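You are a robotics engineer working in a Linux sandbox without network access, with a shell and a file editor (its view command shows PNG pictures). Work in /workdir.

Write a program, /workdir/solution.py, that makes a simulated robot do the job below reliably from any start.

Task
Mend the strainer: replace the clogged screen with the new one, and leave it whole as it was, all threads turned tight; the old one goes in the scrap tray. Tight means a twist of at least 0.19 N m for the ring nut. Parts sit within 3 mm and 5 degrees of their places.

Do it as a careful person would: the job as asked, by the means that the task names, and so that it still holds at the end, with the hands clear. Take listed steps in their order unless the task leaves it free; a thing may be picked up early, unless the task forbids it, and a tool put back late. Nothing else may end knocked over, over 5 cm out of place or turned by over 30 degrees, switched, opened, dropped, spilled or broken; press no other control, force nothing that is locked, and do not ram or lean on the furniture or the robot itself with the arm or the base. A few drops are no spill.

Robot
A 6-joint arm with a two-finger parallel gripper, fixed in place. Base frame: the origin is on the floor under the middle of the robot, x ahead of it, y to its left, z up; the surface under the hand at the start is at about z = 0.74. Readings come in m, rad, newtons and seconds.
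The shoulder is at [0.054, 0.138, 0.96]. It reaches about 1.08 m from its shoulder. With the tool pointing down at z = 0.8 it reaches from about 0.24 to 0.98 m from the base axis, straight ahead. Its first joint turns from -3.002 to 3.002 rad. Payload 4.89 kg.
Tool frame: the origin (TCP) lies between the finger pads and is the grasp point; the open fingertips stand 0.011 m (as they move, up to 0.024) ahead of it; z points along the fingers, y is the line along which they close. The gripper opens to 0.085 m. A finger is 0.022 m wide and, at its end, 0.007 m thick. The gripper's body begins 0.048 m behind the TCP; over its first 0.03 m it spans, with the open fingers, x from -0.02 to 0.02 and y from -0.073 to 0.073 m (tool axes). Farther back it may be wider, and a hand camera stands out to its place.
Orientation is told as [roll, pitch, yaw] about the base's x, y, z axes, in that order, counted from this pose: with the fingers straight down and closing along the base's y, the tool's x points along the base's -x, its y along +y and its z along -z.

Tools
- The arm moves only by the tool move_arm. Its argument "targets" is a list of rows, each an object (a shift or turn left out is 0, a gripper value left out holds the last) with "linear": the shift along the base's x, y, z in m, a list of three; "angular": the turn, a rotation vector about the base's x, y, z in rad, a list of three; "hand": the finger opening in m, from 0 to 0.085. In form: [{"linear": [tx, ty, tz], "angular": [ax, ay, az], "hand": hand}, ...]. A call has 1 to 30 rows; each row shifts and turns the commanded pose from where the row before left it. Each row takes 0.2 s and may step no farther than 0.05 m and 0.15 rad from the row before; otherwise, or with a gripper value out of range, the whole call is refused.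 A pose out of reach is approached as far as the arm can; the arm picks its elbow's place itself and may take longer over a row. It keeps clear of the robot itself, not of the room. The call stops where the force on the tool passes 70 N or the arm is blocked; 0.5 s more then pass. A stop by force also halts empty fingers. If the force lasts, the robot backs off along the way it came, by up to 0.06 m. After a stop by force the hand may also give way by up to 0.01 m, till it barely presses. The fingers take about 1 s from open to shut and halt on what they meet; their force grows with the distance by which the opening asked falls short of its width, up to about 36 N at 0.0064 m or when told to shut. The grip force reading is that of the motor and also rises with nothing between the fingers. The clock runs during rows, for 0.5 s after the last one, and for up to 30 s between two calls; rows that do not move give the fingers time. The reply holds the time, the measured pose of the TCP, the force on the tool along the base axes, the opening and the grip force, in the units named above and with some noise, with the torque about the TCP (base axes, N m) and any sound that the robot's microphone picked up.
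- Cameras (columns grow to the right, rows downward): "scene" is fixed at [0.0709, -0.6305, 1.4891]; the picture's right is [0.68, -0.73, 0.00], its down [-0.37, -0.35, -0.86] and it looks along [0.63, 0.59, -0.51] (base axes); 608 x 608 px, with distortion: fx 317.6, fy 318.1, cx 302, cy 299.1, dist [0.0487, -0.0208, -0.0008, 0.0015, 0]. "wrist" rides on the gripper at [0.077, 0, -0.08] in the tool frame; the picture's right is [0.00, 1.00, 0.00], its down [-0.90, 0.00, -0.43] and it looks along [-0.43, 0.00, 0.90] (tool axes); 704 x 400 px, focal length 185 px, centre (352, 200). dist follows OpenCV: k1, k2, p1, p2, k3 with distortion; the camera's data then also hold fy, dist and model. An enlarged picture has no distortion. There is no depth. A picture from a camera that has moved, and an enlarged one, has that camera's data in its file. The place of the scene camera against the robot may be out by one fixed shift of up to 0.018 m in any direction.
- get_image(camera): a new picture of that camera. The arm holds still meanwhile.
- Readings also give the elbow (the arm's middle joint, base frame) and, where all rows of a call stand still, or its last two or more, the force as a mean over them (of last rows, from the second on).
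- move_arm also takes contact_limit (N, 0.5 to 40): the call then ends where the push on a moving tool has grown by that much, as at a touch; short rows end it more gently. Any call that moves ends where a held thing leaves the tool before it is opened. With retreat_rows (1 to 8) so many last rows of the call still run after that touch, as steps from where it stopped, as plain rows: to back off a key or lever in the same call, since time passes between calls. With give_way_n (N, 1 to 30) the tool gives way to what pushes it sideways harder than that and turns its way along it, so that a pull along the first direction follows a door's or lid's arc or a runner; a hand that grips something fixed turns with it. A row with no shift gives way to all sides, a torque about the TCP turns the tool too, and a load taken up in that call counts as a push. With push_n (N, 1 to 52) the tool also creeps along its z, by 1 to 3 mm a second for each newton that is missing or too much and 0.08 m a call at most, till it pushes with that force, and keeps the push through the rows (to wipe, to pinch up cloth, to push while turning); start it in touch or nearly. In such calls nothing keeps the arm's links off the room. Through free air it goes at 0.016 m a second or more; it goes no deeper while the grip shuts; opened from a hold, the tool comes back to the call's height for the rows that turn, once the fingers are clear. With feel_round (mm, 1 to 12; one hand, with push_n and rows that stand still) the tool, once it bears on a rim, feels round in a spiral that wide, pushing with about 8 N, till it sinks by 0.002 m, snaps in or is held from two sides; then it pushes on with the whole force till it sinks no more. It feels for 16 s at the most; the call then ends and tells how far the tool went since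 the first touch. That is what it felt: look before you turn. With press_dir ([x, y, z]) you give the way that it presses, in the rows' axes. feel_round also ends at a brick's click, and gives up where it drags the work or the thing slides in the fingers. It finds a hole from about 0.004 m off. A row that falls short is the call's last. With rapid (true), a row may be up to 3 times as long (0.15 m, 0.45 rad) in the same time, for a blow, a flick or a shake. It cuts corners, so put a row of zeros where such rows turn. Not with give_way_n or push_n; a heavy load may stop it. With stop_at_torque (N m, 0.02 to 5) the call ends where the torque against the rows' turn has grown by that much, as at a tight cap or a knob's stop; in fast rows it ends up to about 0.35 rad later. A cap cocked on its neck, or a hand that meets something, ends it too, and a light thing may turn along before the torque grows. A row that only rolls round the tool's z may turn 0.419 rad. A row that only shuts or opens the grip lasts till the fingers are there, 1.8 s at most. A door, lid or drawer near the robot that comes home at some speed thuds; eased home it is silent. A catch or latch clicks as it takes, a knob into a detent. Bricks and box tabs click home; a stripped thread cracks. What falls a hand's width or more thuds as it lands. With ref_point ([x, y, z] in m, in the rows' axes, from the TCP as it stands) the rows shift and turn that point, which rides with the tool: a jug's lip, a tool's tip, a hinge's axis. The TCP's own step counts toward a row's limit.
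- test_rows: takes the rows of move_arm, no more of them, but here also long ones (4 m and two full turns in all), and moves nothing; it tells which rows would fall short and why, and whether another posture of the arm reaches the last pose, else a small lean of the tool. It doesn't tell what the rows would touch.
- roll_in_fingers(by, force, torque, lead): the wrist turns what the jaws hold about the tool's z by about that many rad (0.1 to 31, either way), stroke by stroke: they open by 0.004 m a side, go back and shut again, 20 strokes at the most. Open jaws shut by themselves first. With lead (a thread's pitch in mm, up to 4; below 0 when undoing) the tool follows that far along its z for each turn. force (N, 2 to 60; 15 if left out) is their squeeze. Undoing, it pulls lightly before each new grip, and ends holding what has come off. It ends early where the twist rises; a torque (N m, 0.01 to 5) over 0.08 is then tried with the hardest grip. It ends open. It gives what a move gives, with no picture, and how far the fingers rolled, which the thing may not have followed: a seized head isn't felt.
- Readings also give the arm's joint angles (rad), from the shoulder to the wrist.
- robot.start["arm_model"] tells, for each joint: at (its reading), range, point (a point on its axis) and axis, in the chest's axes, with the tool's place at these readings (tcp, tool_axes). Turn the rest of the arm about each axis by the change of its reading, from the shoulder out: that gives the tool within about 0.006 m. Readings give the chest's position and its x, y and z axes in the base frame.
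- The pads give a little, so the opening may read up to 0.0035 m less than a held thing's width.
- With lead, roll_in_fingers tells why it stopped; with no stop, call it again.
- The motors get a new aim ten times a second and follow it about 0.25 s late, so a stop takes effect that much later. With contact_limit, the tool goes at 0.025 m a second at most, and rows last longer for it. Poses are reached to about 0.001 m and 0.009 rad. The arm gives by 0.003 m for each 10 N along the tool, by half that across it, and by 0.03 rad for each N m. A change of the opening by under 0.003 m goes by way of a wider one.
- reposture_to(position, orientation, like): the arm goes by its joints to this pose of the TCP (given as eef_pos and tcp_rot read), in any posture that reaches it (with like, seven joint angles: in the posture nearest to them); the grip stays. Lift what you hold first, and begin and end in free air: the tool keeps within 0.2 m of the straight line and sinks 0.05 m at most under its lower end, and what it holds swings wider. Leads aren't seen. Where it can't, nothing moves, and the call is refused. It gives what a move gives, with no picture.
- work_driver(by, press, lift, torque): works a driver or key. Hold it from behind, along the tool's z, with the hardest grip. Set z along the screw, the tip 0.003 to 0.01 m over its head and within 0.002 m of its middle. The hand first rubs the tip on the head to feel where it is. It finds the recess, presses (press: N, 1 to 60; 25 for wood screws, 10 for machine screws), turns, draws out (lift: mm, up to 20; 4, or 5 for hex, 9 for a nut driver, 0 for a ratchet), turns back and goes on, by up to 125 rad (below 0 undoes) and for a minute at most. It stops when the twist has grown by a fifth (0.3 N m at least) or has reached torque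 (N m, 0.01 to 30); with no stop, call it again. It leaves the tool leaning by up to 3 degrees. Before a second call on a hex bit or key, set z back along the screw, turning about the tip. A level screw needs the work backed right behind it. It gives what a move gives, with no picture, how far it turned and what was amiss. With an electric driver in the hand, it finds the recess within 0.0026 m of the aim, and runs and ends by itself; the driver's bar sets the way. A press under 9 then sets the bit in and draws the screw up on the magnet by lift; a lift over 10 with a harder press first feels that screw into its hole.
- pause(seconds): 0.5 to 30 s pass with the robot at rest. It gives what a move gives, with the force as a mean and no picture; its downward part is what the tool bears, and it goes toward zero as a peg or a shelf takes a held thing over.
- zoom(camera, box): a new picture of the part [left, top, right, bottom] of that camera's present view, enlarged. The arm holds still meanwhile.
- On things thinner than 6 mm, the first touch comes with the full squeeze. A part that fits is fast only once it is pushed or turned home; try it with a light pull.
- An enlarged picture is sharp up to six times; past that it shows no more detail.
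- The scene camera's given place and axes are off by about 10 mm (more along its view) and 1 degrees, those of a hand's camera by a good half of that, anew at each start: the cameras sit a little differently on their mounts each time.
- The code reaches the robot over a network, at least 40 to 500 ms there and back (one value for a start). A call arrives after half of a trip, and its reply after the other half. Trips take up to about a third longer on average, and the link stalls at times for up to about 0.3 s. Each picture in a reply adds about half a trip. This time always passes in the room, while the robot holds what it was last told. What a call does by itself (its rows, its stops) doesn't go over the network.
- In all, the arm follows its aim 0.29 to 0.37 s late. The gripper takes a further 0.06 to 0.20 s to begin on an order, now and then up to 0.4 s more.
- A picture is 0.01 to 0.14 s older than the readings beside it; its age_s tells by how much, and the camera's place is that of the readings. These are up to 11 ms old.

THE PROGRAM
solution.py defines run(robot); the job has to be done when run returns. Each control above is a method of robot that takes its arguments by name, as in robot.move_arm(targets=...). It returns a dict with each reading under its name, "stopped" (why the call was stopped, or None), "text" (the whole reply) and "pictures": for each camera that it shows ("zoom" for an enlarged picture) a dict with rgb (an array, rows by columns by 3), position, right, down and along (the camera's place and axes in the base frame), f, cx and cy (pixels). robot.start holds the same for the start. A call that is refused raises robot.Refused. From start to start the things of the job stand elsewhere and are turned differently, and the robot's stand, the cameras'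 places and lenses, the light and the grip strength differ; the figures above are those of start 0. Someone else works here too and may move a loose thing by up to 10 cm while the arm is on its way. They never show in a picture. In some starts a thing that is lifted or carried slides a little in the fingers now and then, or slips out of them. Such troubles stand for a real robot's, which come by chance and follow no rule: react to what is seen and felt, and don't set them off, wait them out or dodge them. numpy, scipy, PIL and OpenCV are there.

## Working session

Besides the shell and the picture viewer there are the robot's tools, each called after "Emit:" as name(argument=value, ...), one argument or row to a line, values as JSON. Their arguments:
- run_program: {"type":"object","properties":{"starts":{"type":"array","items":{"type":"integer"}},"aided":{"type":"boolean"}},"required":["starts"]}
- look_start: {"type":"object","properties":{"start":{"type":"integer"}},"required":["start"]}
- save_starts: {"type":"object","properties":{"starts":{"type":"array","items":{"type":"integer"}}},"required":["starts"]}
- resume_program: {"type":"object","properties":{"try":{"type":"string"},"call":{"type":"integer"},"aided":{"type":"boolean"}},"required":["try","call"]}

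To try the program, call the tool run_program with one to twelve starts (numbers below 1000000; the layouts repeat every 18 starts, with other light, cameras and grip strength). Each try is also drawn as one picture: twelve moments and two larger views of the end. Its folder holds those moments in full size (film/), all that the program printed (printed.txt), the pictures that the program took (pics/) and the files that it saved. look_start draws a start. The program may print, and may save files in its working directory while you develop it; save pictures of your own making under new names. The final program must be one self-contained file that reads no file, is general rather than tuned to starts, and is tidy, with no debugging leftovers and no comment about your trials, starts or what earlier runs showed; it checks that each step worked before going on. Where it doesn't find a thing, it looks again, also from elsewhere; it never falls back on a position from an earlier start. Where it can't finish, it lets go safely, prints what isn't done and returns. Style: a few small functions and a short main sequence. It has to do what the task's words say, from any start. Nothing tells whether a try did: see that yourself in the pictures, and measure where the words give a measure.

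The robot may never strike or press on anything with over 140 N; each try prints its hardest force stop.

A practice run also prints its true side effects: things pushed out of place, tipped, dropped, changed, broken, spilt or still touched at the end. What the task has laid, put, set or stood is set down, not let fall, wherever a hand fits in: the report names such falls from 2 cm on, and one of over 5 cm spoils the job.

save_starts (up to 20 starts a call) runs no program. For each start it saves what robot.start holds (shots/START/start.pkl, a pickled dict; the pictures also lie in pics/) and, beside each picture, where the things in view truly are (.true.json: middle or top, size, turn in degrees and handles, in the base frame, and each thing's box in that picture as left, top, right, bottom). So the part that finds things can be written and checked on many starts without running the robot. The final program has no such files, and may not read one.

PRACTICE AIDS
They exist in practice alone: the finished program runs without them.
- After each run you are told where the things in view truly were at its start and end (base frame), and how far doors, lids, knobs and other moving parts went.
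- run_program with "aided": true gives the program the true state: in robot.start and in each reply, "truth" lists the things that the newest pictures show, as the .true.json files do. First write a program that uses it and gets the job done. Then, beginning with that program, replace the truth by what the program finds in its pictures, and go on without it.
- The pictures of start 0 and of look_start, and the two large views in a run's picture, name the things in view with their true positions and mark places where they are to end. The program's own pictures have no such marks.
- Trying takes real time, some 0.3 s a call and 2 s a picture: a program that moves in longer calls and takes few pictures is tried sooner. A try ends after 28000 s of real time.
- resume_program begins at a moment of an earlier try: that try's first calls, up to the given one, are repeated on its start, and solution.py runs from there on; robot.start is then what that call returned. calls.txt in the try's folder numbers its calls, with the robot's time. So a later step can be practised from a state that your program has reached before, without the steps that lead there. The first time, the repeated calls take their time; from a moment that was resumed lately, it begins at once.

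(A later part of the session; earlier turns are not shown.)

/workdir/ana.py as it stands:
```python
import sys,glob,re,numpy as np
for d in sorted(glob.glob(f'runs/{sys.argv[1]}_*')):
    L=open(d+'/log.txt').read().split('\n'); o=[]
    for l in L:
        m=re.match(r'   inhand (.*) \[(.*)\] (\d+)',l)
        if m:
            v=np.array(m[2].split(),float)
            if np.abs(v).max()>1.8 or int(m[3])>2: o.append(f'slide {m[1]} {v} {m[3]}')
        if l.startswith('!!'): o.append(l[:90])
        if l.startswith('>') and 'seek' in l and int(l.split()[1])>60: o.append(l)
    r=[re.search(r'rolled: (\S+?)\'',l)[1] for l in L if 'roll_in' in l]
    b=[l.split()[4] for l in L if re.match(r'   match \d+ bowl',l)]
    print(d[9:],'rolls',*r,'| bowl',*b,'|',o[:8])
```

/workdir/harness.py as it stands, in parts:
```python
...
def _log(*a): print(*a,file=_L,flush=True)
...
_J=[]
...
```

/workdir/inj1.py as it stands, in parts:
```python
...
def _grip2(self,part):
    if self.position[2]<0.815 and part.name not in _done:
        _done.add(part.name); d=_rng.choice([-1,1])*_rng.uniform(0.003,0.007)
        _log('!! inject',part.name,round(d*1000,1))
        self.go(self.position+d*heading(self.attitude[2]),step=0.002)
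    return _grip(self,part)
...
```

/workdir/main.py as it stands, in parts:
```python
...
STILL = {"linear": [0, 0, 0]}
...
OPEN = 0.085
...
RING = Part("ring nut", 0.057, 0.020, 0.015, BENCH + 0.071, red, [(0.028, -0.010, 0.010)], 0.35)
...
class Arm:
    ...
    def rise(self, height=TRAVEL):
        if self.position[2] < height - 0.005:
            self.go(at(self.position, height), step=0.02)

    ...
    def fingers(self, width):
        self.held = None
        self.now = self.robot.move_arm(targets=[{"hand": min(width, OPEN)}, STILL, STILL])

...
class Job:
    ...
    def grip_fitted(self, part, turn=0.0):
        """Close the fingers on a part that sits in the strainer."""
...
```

Emit:
run_program(
  starts=[46,47,49,50,51,52,53,54],
  aided=true,
)

```text
start 46: the program ran to its end; ended at 1100 s after 546 calls; force stops 0; side effects: none; picture: runs/018_start46/film.png
truly, at the start (base frame, m): new screen middle [0.396, 0.519, 0.776], turned 46.0 degrees; strainer bowl middle [0.557, 0.557, 0.844], turned -45.0 degrees; ring nut middle [0.557, 0.557, 0.811], turned -45.0 degrees; clogged screen middle [0.557, 0.557, 0.832], turned -45.0 degrees; scrap tray top [0.762, 0.281, 0.744], turned -45.0 degrees
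truly, at the end (base frame, m): new screen middle [0.558, 0.556, 0.832], turned 46.0 degrees; strainer bowl middle [0.557, 0.557, 0.844], turned -45.0 degrees; ring nut middle [0.557, 0.557, 0.811], turned -81.0 degrees; clogged screen middle [0.759, 0.278, 0.78], turned -45.0 degrees; scrap tray top [0.762, 0.281, 0.744], turned -45.0 degrees; leaflet middle [0.59, 0.77, 0.873], turned -40.0 degrees; scrap tray middle [0.762, 0.281, 0.755], turned -45.0 degrees
fit the new screen: the new screen did not come to rest where it should
fit the bowl: the bowl did not come to rest where it should
screw the ring nut on tight: the ring nut did not come to rest where it should
The strainer is mended.

start 47: the program ran to its end; ended at 1061 s after 548 calls; force stops 0; side effects: none; picture: runs/018_start47/film.png
truly, at the start (base frame, m): new screen middle [0.735, 0.668, 0.776], turned 178.0 degrees; strainer bowl middle [0.663, 0.593, 0.844], turned -45.0 degrees; ring nut middle [0.663, 0.593, 0.811], turned -45.0 degrees; clogged screen middle [0.663, 0.593, 0.832], turned -45.0 degrees; scrap tray top [0.868, 0.317, 0.744], turned -45.0 degrees
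truly, at the end (base frame, m): new screen middle [0.664, 0.593, 0.832], turned 169.0 degrees; strainer bowl middle [0.663, 0.593, 0.844], turned -45.0 degrees; ring nut middle [0.663, 0.593, 0.811], turned -80.0 degrees; clogged screen middle [0.865, 0.312, 0.78], turned -45.0 degrees; scrap tray top [0.868, 0.317, 0.744], turned -45.0 degrees; leaflet middle [0.86, 0.809, 0.873], turned -49.0 degrees; scrap tray middle [0.868, 0.317, 0.755], turned -45.0 degrees
fit the new screen: the new screen did not come to rest where it should
fit the bowl: the bowl did not come to rest where it should
screw the ring nut on tight: the ring nut did not come to rest where it should
The strainer is mended.

start 49: the program ran to its end; ended at 1043 s after 495 calls; force stops 0; side effects: none; picture: runs/018_start49/film.png
truly, at the start (base frame, m): new screen middle [0.711, 0.459, 0.776], turned -19.0 degrees; strainer bowl middle [0.699, 0.557, 0.844], turned -45.0 degrees; ring nut middle [0.699, 0.557, 0.811], turned -45.0 degrees; clogged screen middle [0.699, 0.557, 0.832], turned -45.0 degrees; scrap tray top [0.904, 0.281, 0.744], turned -45.0 degrees
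truly, at the end (base frame, m): new screen middle [0.698, 0.557, 0.832], turned -23.0 degrees; strainer bowl middle [0.699, 0.557, 0.844], turned -47.0 degrees; ring nut middle [0.699, 0.557, 0.811], turned -82.0 degrees; clogged screen middle [0.901, 0.279, 0.78], turned -45.0 degrees; scrap tray top [0.904, 0.281, 0.744], turned -45.0 degrees; leaflet middle [0.876, 0.636, 0.873], turned -46.0 degrees; scrap tray middle [0.904, 0.281, 0.755], turned -45.0 degrees
fit the new screen: the new screen did not come to rest where it should
screw the ring nut on tight: the ring nut did not come to rest where it should
The strainer is mended.

start 50: the program ran to its end; ended at 1212 s after 496 calls; force stops 0; side effects: none; picture: runs/018_start50/film.png
truly, at the start (base frame, m): new screen middle [0.368, 0.447, 0.776], turned 2.0 degrees; strainer bowl middle [0.557, 0.487, 0.844], turned -45.0 degrees; ring nut middle [0.557, 0.487, 0.811], turned -45.0 degrees; clogged screen middle [0.557, 0.487, 0.832], turned -45.0 degrees; scrap tray top [0.762, 0.211, 0.744], turned -45.0 degrees; leaflet middle [0.775, 0.602, 0.873], turned -43.0 degrees
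truly, at the end (base frame, m): new screen middle [0.557, 0.486, 0.832], turned 3.0 degrees; strainer bowl middle [0.557, 0.487, 0.844], turned -54.0 degrees; ring nut middle [0.557, 0.487, 0.811], turned -36.0 degrees; clogged screen middle [0.758, 0.206, 0.78], turned -45.0 degrees; scrap tray top [0.762, 0.211, 0.744], turned -45.0 degrees; leaflet middle [0.775, 0.602, 0.873], turned -43.0 degrees; scrap tray middle [0.762, 0.211, 0.755], turned -45.0 degrees
fit the bowl: the bowl did not come to rest where it should
screw the ring nut on tight: the ring nut did not come to rest where it should
The strainer is mended.

start 51: the program ran to its end; ended at 1065 s after 497 calls; force stops 0; side effects: none; picture: runs/018_start51/film.png
truly, at the start (base frame, m): new screen middle [0.587, 0.41, 0.776], turned -18.0 degrees; strainer bowl middle [0.699, 0.557, 0.844], turned -45.0 degrees; ring nut middle [0.699, 0.557, 0.811], turned -45.0 degrees; clogged screen middle [0.699, 0.557, 0.832], turned -45.0 degrees; scrap tray top [0.904, 0.281, 0.744], turned -45.0 degrees
truly, at the end (base frame, m): new screen middle [0.7, 0.557, 0.832], turned -18.0 degrees; strainer bowl middle [0.699, 0.557, 0.844], turned -39.0 degrees; ring nut middle [0.699, 0.557, 0.811], turned -55.0 degrees; clogged screen middle [0.9, 0.277, 0.78], turned -36.0 degrees; scrap tray top [0.904, 0.281, 0.744], turned -45.0 degrees; leaflet middle [0.786, 0.786, 0.873], turned -38.0 degrees; scrap tray middle [0.904, 0.281, 0.755], turned -45.0 degrees
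fit the new screen: the new screen did not come to rest where it should
screw the ring nut on tight: the ring nut did not come to rest where it should
The strainer is mended.

start 52: the program ran to its end; ended at 956 s after 415 calls; force stops 0; side effects: none; picture: runs/018_start52/film.png
truly, at the start (base frame, m): new screen middle [0.324, 0.683, 0.776], turned -85.0 degrees; strainer bowl middle [0.557, 0.628, 0.844], turned -45.0 degrees; ring nut middle [0.557, 0.628, 0.811], turned -45.0 degrees; clogged screen middle [0.557, 0.628, 0.832], turned -45.0 degrees; scrap tray top [0.762, 0.352, 0.744], turned -45.0 degrees; scrap tray middle [0.762, 0.352, 0.755], turned -45.0 degrees
truly, at the end (base frame, m): new screen middle [0.558, 0.628, 0.832], turned -84.0 degrees; strainer bowl middle [0.557, 0.627, 0.844], turned -45.0 degrees; ring nut middle [0.557, 0.628, 0.811], turned -81.0 degrees; clogged screen middle [0.758, 0.349, 0.78], turned -45.0 degrees; scrap tray top [0.762, 0.352, 0.744], turned -45.0 degrees; leaflet middle [0.698, 0.824, 0.873], turned -25.0 degrees; scrap tray middle [0.762, 0.352, 0.755], turned -45.0 degrees
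fit the new screen: the new screen did not come to rest where it should
The strainer is mended.

start 53: the program ran to its end; ended at 1023 s after 498 calls; force stops 0; side effects: none; picture: runs/018_start53/film.png
truly, at the start (base frame, m): new screen middle [0.305, 0.323, 0.776], turned 69.0 degrees; strainer bowl middle [0.557, 0.487, 0.844], turned -45.0 degrees; ring nut middle [0.557, 0.487, 0.811], turned -45.0 degrees; clogged screen middle [0.557, 0.487, 0.832], turned -45.0 degrees; scrap tray top [0.762, 0.211, 0.744], turned -45.0 degrees
truly, at the end (base frame, m): new screen middle [0.557, 0.486, 0.832], turned 71.0 degrees; strainer bowl middle [0.557, 0.486, 0.844], turned -46.0 degrees; ring nut middle [0.557, 0.487, 0.811], turned -79.0 degrees; clogged screen middle [0.76, 0.205, 0.78], turned -45.0 degrees; scrap tray top [0.762, 0.211, 0.744], turned -45.0 degrees; leaflet middle [0.721, 0.668, 0.873], turned -34.0 degrees; scrap tray middle [0.762, 0.211, 0.755], turned -45.0 degrees
fit the new screen: the new screen did not come to rest where it should
screw the ring nut on tight: the ring nut did not come to rest where it should
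The strainer is mended.

start 54: the program ran to its end; ended at 1003 s after 522 calls; force stops 0; side effects: none; picture: runs/018_start54/film.png
truly, at the start (base frame, m): new screen middle [0.456, 0.656, 0.776], turned 133.0 degrees; strainer bowl middle [0.663, 0.522, 0.844], turned -45.0 degrees; ring nut middle [0.663, 0.522, 0.811], turned -45.0 degrees; clogged screen middle [0.663, 0.522, 0.832], turned -45.0 degrees; scrap tray top [0.868, 0.246, 0.744], turned -45.0 degrees
truly, at the end (base frame, m): new screen middle [0.664, 0.523, 0.832], turned 122.0 degrees; strainer bowl middle [0.664, 0.522, 0.844], turned -46.0 degrees; ring nut middle [0.663, 0.522, 0.811], turned -81.0 degrees; clogged screen middle [0.866, 0.243, 0.78], turned -46.0 degrees; scrap tray top [0.868, 0.246, 0.744], turned -45.0 degrees; leaflet middle [0.886, 0.634, 0.873], turned -39.0 degrees; scrap tray middle [0.868, 0.246, 0.755], turned -45.0 degrees
fit the new screen: the new screen did not come to rest where it should
screw the ring nut on tight: the ring nut did not come to rest where it should
The strainer is mended.
```

```bash
cd /workdir && grep -h "inject\|undo" runs/018*/log.txt | tr '\n' ' ' | sed 's/!! inject//g; s/\]/]\n/g'; python ana.py 018 | cut -c1-90; grep -h "inhand ring" runs/018*/log.txt | cut -c19- | tr '\n' ' '; python - <<'E'
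import glob,re,numpy as np
E=[]
for f in glob.glob('runs/018*/log.txt'):
    for l in open(f):
        if 'stages' in l:
            a=np.array(eval(l[10:]))
            if a.shape[1]>4: E+=np.hypot(*a[:,2:-1]).tolist()
print(np.percentile(E,[50,90,99,100]))
E
grep "roll_in\|move_arm" runs/018_start52/log.txt | sed -n '4,9p' | cut -c1-150
```

```text
 new screen 4.3  bowl -4.7  ring nut -6.0 !! undo [0.03, 0.14, 0.22, 0.06, -0.14, -0.01, 0.07, -0.12, -0.08, -0.01, -0.08, -0.06]
  new screen -3.1  bowl -6.6  ring nut 6.3 !! undo [-0.29, -0.21, -0.27, -0.28, -0.12, -0.02, -0.03, 0.0, -0.11, -0.12, 0.1, -0.04]
  new screen -4.7  bowl -3.9  ring nut -6.9 !! undo [-0.16, -0.26, -0.06, -0.15, -0.09, -0.05, 0.07, -0.12, -0.05, 0.06, 0.09, 0.0]
  new screen 3.6  bowl 4.7  ring nut -6.7 !! undo [0.05, -0.02, -0.04, -0.01, -0.06, -0.03, -0.01, 0.04, -0.02, -0.05, -0.04, 0.01]
  new screen 4.5  bowl -3.0  ring nut 4.7 !! undo [0.0, -0.03, -0.07, -0.03, -0.03, -0.07, -0.05, -0.09, -0.01, -0.04, -0.03, -0.04]
  new screen -4.9  bowl -4.2  ring nut 3.1 !! undo [-0.25, 0.09, -0.1, -0.07, -0.16, -0.11, -0.07, 0.1, -0.03, -0.02, 0.07, 0.01]
  new screen 6.6  bowl 3.2  ring nut 6.7 !! undo [-0.15, 0.03, -0.07, 0.04, 0.01, 0.06, -0.08, 0.05, -0.02, 0.04, 0.07, -0.04]
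  new screen -6.6  bowl -5.3  ring nut -6.9 !! undo [-0.08, -0.08, -0.03, -0.07, -0.12, 0.15, 0.1, 0.03, 0.01, 0.05, 0.04, -0.04]
 start46 rolls -11.886 -9.425 18.5 1.065 | bowl 0.84 0.90 0.86 0.85 0.90 0.86 | ['!! inject
start47 rolls -12.008 -9.25 18.5 1.065 | bowl 0.85 0.90 0.88 0.87 0.90 0.88 | ['!! inject 
start49 rolls -11.886 -9.425 18.5 1.152 | bowl 0.76 0.74 0.75 | ['!! inject new screen -4.
start50 rolls -11.886 -9.425 18.5 0.122 | bowl 0.71 0.70 0.72 0.70 0.69 0.72 | ['!! inject
start51 rolls -11.886 -9.425 18.5 0.75 | bowl 0.74 0.71 0.73 | ['!! inject new screen 4.5'
start52 rolls -12.008 -9.425 18.326 1.466 | bowl 0.71 0.70 0.74 | ['!! inject new screen -
start53 rolls -12.008 -9.25 18.5 1.187 | bowl 0.84 0.83 0.80 | ['!! inject new screen 6.6'
start54 rolls -12.008 -9.25 18.675 0.698 | bowl 0.81 0.06 0.75 0.85 0.81 0.88 0.85 | ['!! 
 [-0.4  0.  -1.1] 1  [ 4.8  4.5 -0.2] 0  [ 5.   5.2 -0.5] 0  [ 1.1  0.6 -1.3] 0  [-0.3 -0.5  1.2] 1  [-4.5 -3.8 -0.4] 1  [-4.4 -3.9 -0.6] 10  [ 0.6  0.2 -0.2] 0  [ 0.4  0.3 -0.5] 1  [4.4 4.6 0.8] 0  [4.4 5.  0.1] 0  [ 0.   0.1 -0.7] 0  [ 0.  -0.1 -0.7] 1  [ 5.3  4.7 -0.5] 0  [4.7 5.1 0.3] 0  [ 0.4  0.  -0.6] 0  [-0.4  0.4 -0.6] 1  [-3.8 -3.1 -0.2] 0  [-3.3 -3.9 -1.2] 1  [-1.  -1.  -0.8] 0  [ 0.7  0.5 -1. ] 1  [-2.1 -1.5  0.2] 1  [-0.2  0.5 -0.1] 0  [-4.3 -4.3 -0.6] 0  [-4.7 -4.7 -0.2] 0  [ 0.3  0.4 -0.6] 0  [ 0.3 -0.2 -0. ] 0  [ 5.6  5.1 -2.1] 0  [ 5.5  5.4 -1.7] 1  [ 1.   1.  -1.1] 0 [0.6        1.17046999 1.6446821  2.48394847]
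61 roll_in_fingers 152.7 [0.557, 0.6278, 0.8383] [0.003, 0.007, -2.925] [-0.3, -0.5, -0.1] 0.0715  ['fingers rolled: -12.008', 'strokes: 6']
63 roll_in_fingers 201.4 [0.5571, 0.6277, 0.8419] [-0.007, 0.004, -2.931] [-1.1, 0.6, -0.6] 0.057 it has come off its thread and is still held ['finge
64 move_arm 203.0 [0.5571, 0.6277, 0.8419] [-0.007, 0.004, -2.931] [-0.2, 0.4, 0.3] 0.057  []
74 move_arm 230.4 [0.446, 0.5132, 0.7661] [0.004, 0.002, 0.794] [0.6, 0.0, -0.1] 0.057 stopped in row 3: the force on the tool changed by as much as w
75 move_arm 232.6 [0.446, 0.5132, 0.7661] [0.004, 0.002, 0.794] [0.2, 0.2, -0.7] 0.0818  []
81 move_arm 242.7 [0.4308, 0.5, 1.0594] [0.005, -0.143, 0.791] [0.1, 0.0, 0.3] 0.0732  []
```

```bash
cd /workdir && cat > inj2.py <<'E'

# ===== after the job: twist against angle =====
_run2=run
def _yaw(robot):
    return [t['yaw'] for t in robot.get_image(camera='wrist')['truth'] if t['name']=='ring nut'][0]
def run(robot):
    _run2(robot)
    job=_J[0]; arm=job.arm; job.lean=0
    y0=_yaw(robot)
    job.grip_fitted(RING); _log('!! yaw',y0,_yaw(robot),arm.now['moment'],arm.now['gripper_force']); o=[]
    for sg,n in ((-1,14),(1,24)):
      o=[]
      for i in range(n):
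        r=robot.move_arm(targets=[dict(angular=[0,0,sg*0.004])]*2+[STILL]*2)
        m=[robot.pause(seconds=0.5)['moment'][2] for _ in range(3)]
        o.append('%.2f/%d/%.1f'%(np.mean(m),_yaw(robot),np.degrees(r['tcp_rot'][2]-job.yaw)))
        if np.mean(m)>0.55: break
      _log('!! twist',*o)
    arm.now=r; arm.fingers(OPEN); arm.rise()
E
cat main.py harness.py inj2.py > solution.py
```

```text
(no output)
```

Emit:
run_program(
  starts=[50,51,55,56,57,58],
  aided=true,
)

```text
start 50: the program ran to its end; ended at 1163 s after 536 calls; force stops 0; side effects: none; picture: runs/019_start50/film.png
truly, at the start (base frame, m): new screen middle [0.368, 0.447, 0.776], turned 2.0 degrees; strainer bowl middle [0.557, 0.487, 0.844], turned -45.0 degrees; ring nut middle [0.557, 0.487, 0.811], turned -45.0 degrees; clogged screen middle [0.557, 0.487, 0.832], turned -45.0 degrees; scrap tray top [0.762, 0.211, 0.744], turned -45.0 degrees; leaflet middle [0.775, 0.602, 0.873], turned -43.0 degrees
truly, at the end (base frame, m): new screen middle [0.558, 0.486, 0.832], turned 3.0 degrees; strainer bowl middle [0.558, 0.487, 0.844], turned -50.0 degrees; ring nut middle [0.557, 0.487, 0.811], turned -108.0 degrees; clogged screen middle [0.758, 0.207, 0.78], turned -45.0 degrees; scrap tray top [0.762, 0.211, 0.744], turned -45.0 degrees; leaflet middle [0.775, 0.602, 0.873], turned -43.0 degrees; scrap tray middle [0.762, 0.211, 0.755], turned -45.0 degrees
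The strainer is mended.

start 51: the program ran to its end; ended at 988 s after 533 calls; force stops 0; side effects: none; picture: runs/019_start51/film.png
truly, at the start (base frame, m): new screen middle [0.587, 0.41, 0.776], turned -18.0 degrees; strainer bowl middle [0.699, 0.557, 0.844], turned -45.0 degrees; ring nut middle [0.699, 0.557, 0.811], turned -45.0 degrees; clogged screen middle [0.699, 0.557, 0.832], turned -45.0 degrees; scrap tray top [0.904, 0.281, 0.744], turned -45.0 degrees
truly, at the end (base frame, m): new screen middle [0.699, 0.557, 0.832], turned -18.0 degrees; strainer bowl middle [0.699, 0.557, 0.844], turned -45.0 degrees; ring nut middle [0.699, 0.557, 0.811], turned -36.0 degrees; clogged screen middle [0.9, 0.278, 0.78], turned -44.0 degrees; scrap tray top [0.904, 0.281, 0.744], turned -45.0 degrees; leaflet middle [0.786, 0.786, 0.873], turned -38.0 degrees; scrap tray middle [0.904, 0.281, 0.755], turned -45.0 degrees
The strainer is mended.

start 55: the program ran to its end; ended at 934 s after 532 calls; force stops 0; side effects: none; picture: runs/019_start55/film.png
truly, at the start (base frame, m): new screen middle [0.523, 0.464, 0.776], turned -163.0 degrees; strainer bowl middle [0.663, 0.522, 0.844], turned -45.0 degrees; ring nut middle [0.663, 0.522, 0.811], turned -45.0 degrees; clogged screen middle [0.663, 0.522, 0.832], turned -45.0 degrees; scrap tray top [0.868, 0.246, 0.744], turned -45.0 degrees
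truly, at the end (base frame, m): new screen middle [0.664, 0.522, 0.832], turned -164.0 degrees; strainer bowl middle [0.664, 0.522, 0.844], turned -45.0 degrees; ring nut middle [0.663, 0.522, 0.811], turned -26.0 degrees; clogged screen middle [0.866, 0.242, 0.78], turned -36.0 degrees; scrap tray top [0.868, 0.246, 0.744], turned -45.0 degrees; leaflet middle [0.906, 0.663, 0.873], turned -52.0 degrees; scrap tray middle [0.868, 0.246, 0.755], turned -45.0 degrees
The strainer is mended.

start 56: the program ran to its end; ended at 1041 s after 533 calls; force stops 0; side effects: none; picture: runs/019_start56/film.png
truly, at the start (base frame, m): new screen middle [0.306, 0.692, 0.776], turned 136.0 degrees; strainer bowl middle [0.628, 0.628, 0.844], turned -45.0 degrees; ring nut middle [0.628, 0.628, 0.811], turned -45.0 degrees; clogged screen middle [0.628, 0.628, 0.832], turned -45.0 degrees; scrap tray top [0.833, 0.352, 0.744], turned -45.0 degrees
truly, at the end (base frame, m): new screen middle [0.628, 0.628, 0.832], turned 145.0 degrees; strainer bowl middle [0.628, 0.627, 0.844], turned -45.0 degrees; ring nut middle [0.628, 0.628, 0.811], turned -85.0 degrees; clogged screen middle [0.831, 0.348, 0.78], turned -59.0 degrees; scrap tray top [0.833, 0.352, 0.744], turned -45.0 degrees; leaflet middle [0.823, 0.766, 0.873], turned -55.0 degrees; scrap tray middle [0.833, 0.352, 0.755], turned -45.0 degrees
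The strainer is mended.

start 57: the program ran to its end; ended at 982 s after 531 calls; force stops 0; side effects: none; picture: runs/019_start57/film.png
truly, at the start (base frame, m): new screen middle [0.327, 0.75, 0.776], turned 33.0 degrees; strainer bowl middle [0.593, 0.663, 0.844], turned -45.0 degrees; ring nut middle [0.593, 0.663, 0.811], turned -45.0 degrees; clogged screen middle [0.593, 0.663, 0.832], turned -45.0 degrees; scrap tray top [0.798, 0.387, 0.744], turned -45.0 degrees
truly, at the end (base frame, m): new screen middle [0.593, 0.664, 0.832], turned 34.0 degrees; strainer bowl middle [0.592, 0.663, 0.844], turned -45.0 degrees; ring nut middle [0.593, 0.663, 0.811], turned -26.0 degrees; clogged screen middle [0.796, 0.385, 0.78], turned -46.0 degrees; scrap tray top [0.798, 0.387, 0.744], turned -45.0 degrees; leaflet middle [0.861, 0.747, 0.873], turned -53.0 degrees; scrap tray middle [0.798, 0.387, 0.755], turned -45.0 degrees
The strainer is mended.

start 58: the program ran to its end; ended at 871 s after 473 calls; force stops 0; side effects: none; picture: runs/019_start58/film.png
truly, at the start (base frame, m): new screen middle [0.399, 0.459, 0.776], turned -89.0 degrees; strainer bowl middle [0.451, 0.593, 0.844], turned -45.0 degrees; ring nut middle [0.451, 0.593, 0.811], turned -45.0 degrees; clogged screen middle [0.451, 0.593, 0.832], turned -45.0 degrees; scrap tray top [0.656, 0.317, 0.744], turned -45.0 degrees; scrap tray middle [0.656, 0.317, 0.755], turned -45.0 degrees
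truly, at the end (base frame, m): new screen middle [0.452, 0.593, 0.832], turned -89.0 degrees; strainer bowl middle [0.451, 0.593, 0.844], turned -57.0 degrees; ring nut middle [0.451, 0.593, 0.811], turned -49.0 degrees; clogged screen middle [0.655, 0.313, 0.78], turned -57.0 degrees; scrap tray top [0.656, 0.317, 0.744], turned -45.0 degrees; leaflet middle [0.519, 0.818, 0.873], turned -31.0 degrees; scrap tray middle [0.656, 0.317, 0.755], turned -45.0 degrees
The strainer is mended.
```

```bash
cd /workdir && for d in runs/019*; do echo $d; grep -h "rose to" $d/log.txt | cut -c1-200;  grep -h "^!! \(yaw\|twist\)" $d/log.txt; done
```

```text
runs/019_start50
319 roll_in_fingers 847.6 [0.5568, 0.4866, 0.8321] [-0.005, 0.01, -0.063] [-0.4, -0.4, 0.1] 0.0705 the twist at the wrist rose to the torque asked for ['fingers rolled: 1.065', 'strokes: 3']
!! yaw -109.0 -109.0 [0.09, 0.13, -0.32] 37.6
!! twist 0.10/-109/-0.1 0.05/-109/-0.5 0.13/-109/-0.8 0.21/-109/-1.3 0.04/-109/-2.0 0.07/-109/-2.4 0.13/-109/-2.8 0.03/-109/-3.2 -0.10/-109/-3.7 -0.09/-109/-4.3 0.07/-109/-4.8 -0.01/-109/-5.2 0.11/-108/-5.9 0.08/-108/-6.4
!! twist -0.32/-108/-6.6 -0.04/-108/-6.2 -0.22/-108/-5.8 -0.05/-108/-5.2 0.22/-108/-5.0 -0.30/-108/-4.3 -0.14/-108/-3.6 0.01/-108/-3.2 0.00/-108/-2.7 0.22/-108/-2.1 0.04/-108/-1.7 -0.00/-108/-1.2 0.12/-108/-0.8 -0.13/-108/-0.5 0.18/-108/0.1 0.05/-108/0.7 0.25/-108/1.1 0.24/-108/1.6 0.22/-108/2.2 0.30/-108/2.6 0.11/-108/2.8 0.25/-108/3.4 0.24/-108/3.9 -0.11/-108/4.4
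runs/019_start51
316 roll_in_fingers 743.8 [0.6998, 0.5584, 0.833] [-0.007, 0.0, 0.811] [0.2, -0.9, -0.6] 0.071 the twist at the wrist rose to the torque asked for ['fingers rolled: 0.297', 'strokes: 2']
!! yaw -44.0 -44.0 [0.23, 0.32, -0.03] 30.3
!! twist 0.22/-45/-0.1 0.27/-45/-0.5 0.29/-45/-0.9 0.29/-46/-1.4 0.22/-46/-2.0 0.19/-46/-2.4 0.29/-46/-2.9 0.24/-46/-3.0 0.27/-46/-3.8 0.15/-47/-4.3 0.19/-47/-4.6 0.28/-47/-5.1 0.20/-47/-5.8 0.20/-47/-6.0
!! twist 0.16/-47/-6.2 -0.21/-47/-6.2 -0.30/-46/-5.8 -0.33/-46/-5.4 -0.30/-46/-5.0 -0.30/-45/-4.7 -0.32/-45/-4.1 -0.32/-44/-3.7 -0.33/-44/-3.3 -0.34/-43/-2.7 -0.34/-43/-2.3 -0.35/-43/-1.9 -0.30/-42/-1.5 -0.33/-42/-0.8 -0.35/-41/-0.4 -0.29/-41/0.1 -0.28/-40/0.7 -0.04/-39/1.6 0.01/-39/2.1 -0.03/-38/2.4 0.01/-38/3.0 -0.01/-37/3.4 0.01/-36/3.9 -0.02/-36/4.4
runs/019_start55
315 roll_in_fingers 708.1 [0.6631, 0.5224, 0.8318] [-0.014, 0.01, 1.639] [0.4, -1.2, 0.4] 0.0705 the twist at the wrist rose to the torque asked for ['fingers rolled: 0.454', 'strokes: 2']
!! yaw -40.0 -40.0 [0.0, 0.02, 0.01] 29.5
!! twist -0.01/-41/-0.3 0.01/-41/-0.9 -0.01/-41/-0.8 0.02/-41/-1.4 0.12/-41/-1.6 0.44/-42/-1.9 0.40/-42/-2.2 0.36/-42/-2.7 0.36/-42/-3.1 0.34/-42/-3.5 0.30/-42/-4.2 0.28/-42/-4.7 0.31/-42/-5.3 0.27/-42/-5.8
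!! twist 0.02/-41/-5.8 -0.23/-41/-5.8 -0.02/-40/-4.8 -0.01/-39/-4.8 0.01/-39/-3.9 -0.04/-38/-3.5 0.02/-37/-2.9 -0.02/-36/-2.4 0.02/-35/-2.0 0.00/-34/-1.5 -0.01/-34/-1.5 -0.05/-33/-0.7 -0.01/-32/-0.2 -0.01/-31/0.3 -0.01/-31/0.8 -0.00/-30/1.3 -0.04/-30/1.3 -0.01/-29/1.8 -0.03/-29/2.3 -0.02/-28/2.8 -0.02/-28/3.3 -0.02/-27/3.8 0.02/-27/4.3 -0.01/-26/4.8
runs/019_start56
316 roll_in_fingers 774.4 [0.6281, 0.628, 0.8316] [0.0, 0.002, -0.124] [0.2, 0.8, 0.9] 0.0704 the twist at the wrist rose to the torque asked for ['fingers rolled: 1.065', 'strokes: 3']
!! yaw -91.0 -91.0 [0.06, 0.21, 0.08] 27.7
!! twist 0.15/-91/-0.3 0.13/-91/-0.8 0.00/-91/-1.3 0.05/-92/-1.8 0.07/-92/-2.3 -0.00/-92/-2.7 0.08/-93/-3.3 0.27/-93/-3.8 -0.13/-93/-3.9 -0.18/-94/-4.2 0.07/-94/-4.7 0.01/-95/-5.2 -0.11/-95/-5.7 0.27/-95/-6.0
!! twist 0.26/-95/-6.1 0.09/-95/-5.9 -0.08/-95/-5.4 -0.02/-94/-5.1 -0.09/-94/-4.5 0.00/-93/-4.0 0.08/-93/-3.7 -0.01/-92/-3.0 0.08/-92/-2.5 0.04/-91/-2.1 0.12/-91/-1.5 0.05/-90/-1.1 -0.05/-90/-0.5 -0.09/-89/-0.1 -0.02/-89/0.4 -0.06/-89/0.9 0.07/-88/1.3 0.02/-88/1.8 0.04/-87/2.3 0.04/-87/2.8 0.02/-86/2.9 0.04/-86/3.3 0.07/-86/3.8 0.01/-85/4.2
runs/019_start57
314 roll_in_fingers 732.7 [0.5925, 0.6635, 0.8325] [0.002, -0.004, 1.839] [-0.6, -1.0, 0.9] 0.0714 the twist at the wrist rose to the torque asked for ['fingers rolled: 0.506', 'strokes: 2']
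!! yaw -41.0 -41.0 [-0.02, -0.01, 0.03] 24.5
!! twist 0.17/-41/-0.3 0.10/-41/-0.6 0.27/-41/-1.0 0.18/-41/-1.3 0.17/-41/-1.9 0.18/-41/-2.3 0.22/-41/-2.7 0.20/-41/-3.4 0.14/-41/-3.7 0.21/-41/-4.5 0.18/-41/-5.0 0.16/-41/-5.2 0.14/-41/-5.7 0.09/-41/-6.2
!! twist 0.01/-41/-6.3 -0.24/-41/-6.3 -0.32/-41/-6.0 -0.33/-40/-5.6 -0.33/-40/-4.9 -0.31/-39/-4.5 -0.33/-39/-4.1 -0.28/-39/-3.7 -0.31/-38/-3.3 -0.30/-38/-2.8 0.00/-37/-1.8 -0.01/-36/-1.2 0.00/-35/-0.7 -0.01/-34/-0.3 -0.02/-33/0.2 0.00/-32/0.7 0.02/-31/1.2 -0.02/-31/1.7 -0.01/-30/2.2 0.01/-29/2.8 -0.02/-29/2.8 -0.02/-28/3.3 -0.02/-27/3.8 -0.04/-26/4.2
runs/019_start58
315 roll_in_fingers 700.0 [0.4512, 0.5927, 0.832] [0.002, 0.003, 1.388] [0.1, 0.5, -0.4] 0.0708 the twist at the wrist rose to the torque asked for ['fingers rolled: 0.89', 'strokes: 2']
!! yaw -55.0 -55.0 [0.0, 0.04, 0.04] 29.4
!! twist 0.26/-55/-0.2 0.56/-55/-0.3
!! twist 0.32/-55/-0.3 0.01/-55/-0.2 -0.14/-55/-0.0 -0.14/-55/0.3 -0.09/-55/0.9 -0.10/-55/1.3 -0.13/-55/1.7 -0.11/-55/2.3 -0.12/-55/2.7 -0.11/-55/3.0 -0.12/-55/3.4 -0.24/-55/3.9 -0.25/-55/4.1 0.00/-54/5.2 -0.00/-53/5.7 -0.01/-53/6.2 -0.04/-52/6.8 0.00/-52/7.3 -0.01/-51/7.7 -0.04/-51/8.2 0.01/-50/8.6 -0.01/-50/8.7 -0.06/-50/9.2 -0.01/-49/9.7
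```

```bash
cd /workdir && tail -n 22 runs/019_start55/log.txt | cut -c1-170 | head -14; sed -n '310,317p' runs/019_start55/calls.txt; cat > elib.py <<'E'
import numpy as np
ST=dict(linear=[0,0,0])
class E:
    def __init__(s,r): s.r=r; s.now=r.start
    def yaw(s): return [t['yaw'] for t in s.r.get_image(camera='wrist')['truth'] if t['name']=='ring nut'][0]
    def mv(s,rows,**k): s.now=s.r.move_arm(targets=rows,**k); return s.now
    def hand(s,w): s.mv([dict(hand=w),ST,ST])
    def hy(s): return np.degrees(s.now['joint angles'][0]-s.now['joint angles'][6])
    def roll(s,by,**k):
        s.now=s.r.roll_in_fingers(by=by,**k); print('roll',by,k,s.now['text'].split('chest axes')[1].split('\n')[1:],'ring',s.yaw(),'hand %.1f'%s.hy(),s.now['eef_pos'])
    def align(s):
        d=((s.yaw()-s.hy()+15)%30-15); s.mv([dict(angular=[0,0,np.radians(d)/3])]*3+[ST])
    def sweep(s,step,n,lim=0.7):
        o=[]
        for i in range(n):
            s.mv([dict(angular=[0,0,step]),ST]); m=s.now['moment'][2]
            o.append('%.2f/%d/%.1f'%(m,s.yaw(),s.hy()))
            if abs(m)>lim: break
        print(*o)
E
cat elib.py > solution.py; cat >> solution.py <<'E'
def run(robot):
    e=E(robot); print(e.now['eef_pos'],e.yaw(),e.hy())
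    e.align(); e.hand(0); print('gripped',e.yaw(),e.hy(),e.now['gripper_width'],e.now['gripper_force'])
    e.sweep(-0.012,25)
    e.sweep(0.012,20)
    e.sweep(-0.012,20)
E
```

```text
   match 264 ring nut 441 0.75 (array([0.7, 0.3, 0. ]), 0)
   match 285 ring nut 9 0.80 (array([ 0.2, -0. ,  0. ]), 0)
   match 291 ring nut 9 0.78 (array([ 0.1, -0.2,  0. ]), 0)
292 move_arm 578.3 [0.555, 0.3492, 0.7658] [0.0, -0.002, 0.782] [0.4, 0.9, 0.0] 0.0571  []
   stages [[0.4, 0.3, 0.3, 0.2, 0.6, 0.2, 0.4, 0.0, 0.6, -0.4, -0.6, -0.2, -0.2, 0.0, 0.2, 0.1, 0.2, 0.2, -0.2, -0.0, 0.2, -0.1], [0.8, 0.0, 0.0, -0.1, 0.6, -0.3, -0.4, -
> 296 touch_down ring nut [0.7 0.5 0.8]
   inhand ring nut [ 0.5  0.5 -0.8] 0
310 move_arm 614.0 [0.6632, 0.5218, 0.836] [0.002, 0.0, 0.782] [0.3, -0.5, -0.2] 0.0563 stopped in row 5: the force on the tool changed by as much as was aske []
311 move_arm 615.7 [0.6632, 0.5218, 0.836] [0.002, 0.0, 0.782] [0.1, 1.0, 0.1] 0.0852  []
313 roll_in_fingers 683.3 [0.6628, 0.5214, 0.8336] [0.017, 0.002, -2.002] [0.1, -0.5, -0.4] 0.0705  ['fingers rolled: 18.5', 'strokes: 7']
315 roll_in_fingers 708.1 [0.6631, 0.5224, 0.8318] [-0.014, 0.01, 1.639] [0.4, -1.2, 0.4] 0.0705 the twist at the wrist rose to the torque asked for ['fingers rolled: 0.4
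316 move_arm 709.8 [0.6631, 0.5224, 0.8318] [-0.014, 0.01, 1.639] [0.0, 0.2, 0.8] 0.0853  []
> 316 confirm ring nut
   stages [[-0.7, -0.2, -0.4, -0.5, 0.0, 0.3, 0.0, 0.3, 0.3, 0.2, 0.5, -0.1, -0.6, 0.3, 0.1], [-0.6, -0.1, -0.2, -0.1, -0.2, 0.1, -0.2, -0.2, 0.1, 0.1, -0.1, 0.2, 0.0, -0
310 614.0 s move_arm
311 615.7 s move_arm
312 617.2 s move_arm
313 683.3 s roll_in_fingers
314 684.4 s move_arm
315 708.1 s roll_in_fingers
316 709.8 s move_arm
317 711.9 s move_arm
```

Emit:
resume_program(
  try="runs/019_start55",
  call=314,
  aided=true,
)

```text
start 55: the program ran to its end; ended at 776 s after 135 calls; force stops 0; side effects: filter ring is still touched; picture: runs/020_start55/film.png
truly, at the start (base frame, m): new screen middle [0.523, 0.464, 0.776], turned -163.0 degrees; strainer bowl middle [0.663, 0.522, 0.844], turned -45.0 degrees; ring nut middle [0.663, 0.522, 0.811], turned -45.0 degrees; clogged screen middle [0.663, 0.522, 0.832], turned -45.0 degrees; scrap tray top [0.868, 0.246, 0.744], turned -45.0 degrees
truly, at the end (base frame, m): new screen middle [0.663, 0.523, 0.832], turned -164.0 degrees; strainer bowl middle [0.663, 0.522, 0.844], turned -44.0 degrees; ring nut middle [0.663, 0.522, 0.811], turned -26.0 degrees; clogged screen middle [0.865, 0.243, 0.78], turned -38.0 degrees; leaflet middle [0.906, 0.663, 0.873], turned -52.0 degrees; scrap tray middle [0.868, 0.246, 0.755], turned -45.0 degrees
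[0.6635, 0.5216, 0.8322] -13.0 -118.20119313548884
gripped -13.0 -133.09809580889024 0.0571 29.0
0.17/-14/-133.3 0.20/-14/-134.0 0.18/-15/-134.7 0.19/-16/-135.4 0.21/-16/-136.1 0.20/-17/-136.8 0.21/-18/-137.4 0.21/-18/-138.0 0.24/-19/-138.8 0.24/-20/-139.4 0.24/-20/-140.0 0.26/-21/-141.0 0.24/-22/-141.5 0.25/-22/-142.0 0.28/-23/-142.9 0.30/-24/-143.4 0.30/-24/-143.9 0.28/-24/-143.9 0.30/-24/-144.0 0.03/-25/-144.9 -0.02/-25/-144.8 0.02/-25/-144.8 -0.01/-25/-144.9 0.04/-25/-145.2 -0.05/-25/-145.1
-0.03/-25/-144.5 -0.06/-24/-144.0 -0.27/-24/-143.6 -0.27/-23/-143.0 -0.26/-23/-142.4 -0.18/-22/-141.7 -0.25/-21/-140.6 -0.25/-20/-139.8 -0.21/-20/-139.3 -0.20/-19/-138.6 -0.22/-18/-137.7 -0.01/-18/-136.8 -0.16/-17/-136.5 -0.19/-16/-135.7 -0.18/-16/-135.2 -0.17/-15/-134.2 -0.17/-14/-133.4 -0.15/-14/-133.1 -0.13/-13/-132.2 -0.13/-13/-131.7
-0.05/-13/-131.7 0.06/-13/-132.4 0.12/-14/-133.2 0.07/-15/-133.8 0.20/-15/-134.4 0.15/-16/-134.9 0.17/-17/-135.5 0.21/-17/-136.4 0.22/-18/-137.0 0.24/-19/-137.9 0.25/-19/-138.3 0.21/-20/-139.2 0.23/-21/-139.7 0.23/-21/-140.4 0.27/-22/-140.9 0.25/-23/-141.7 0.28/-23/-142.4 0.28/-24/-143.0 0.00/-25/-144.4 0.04/-26/-144.8
```

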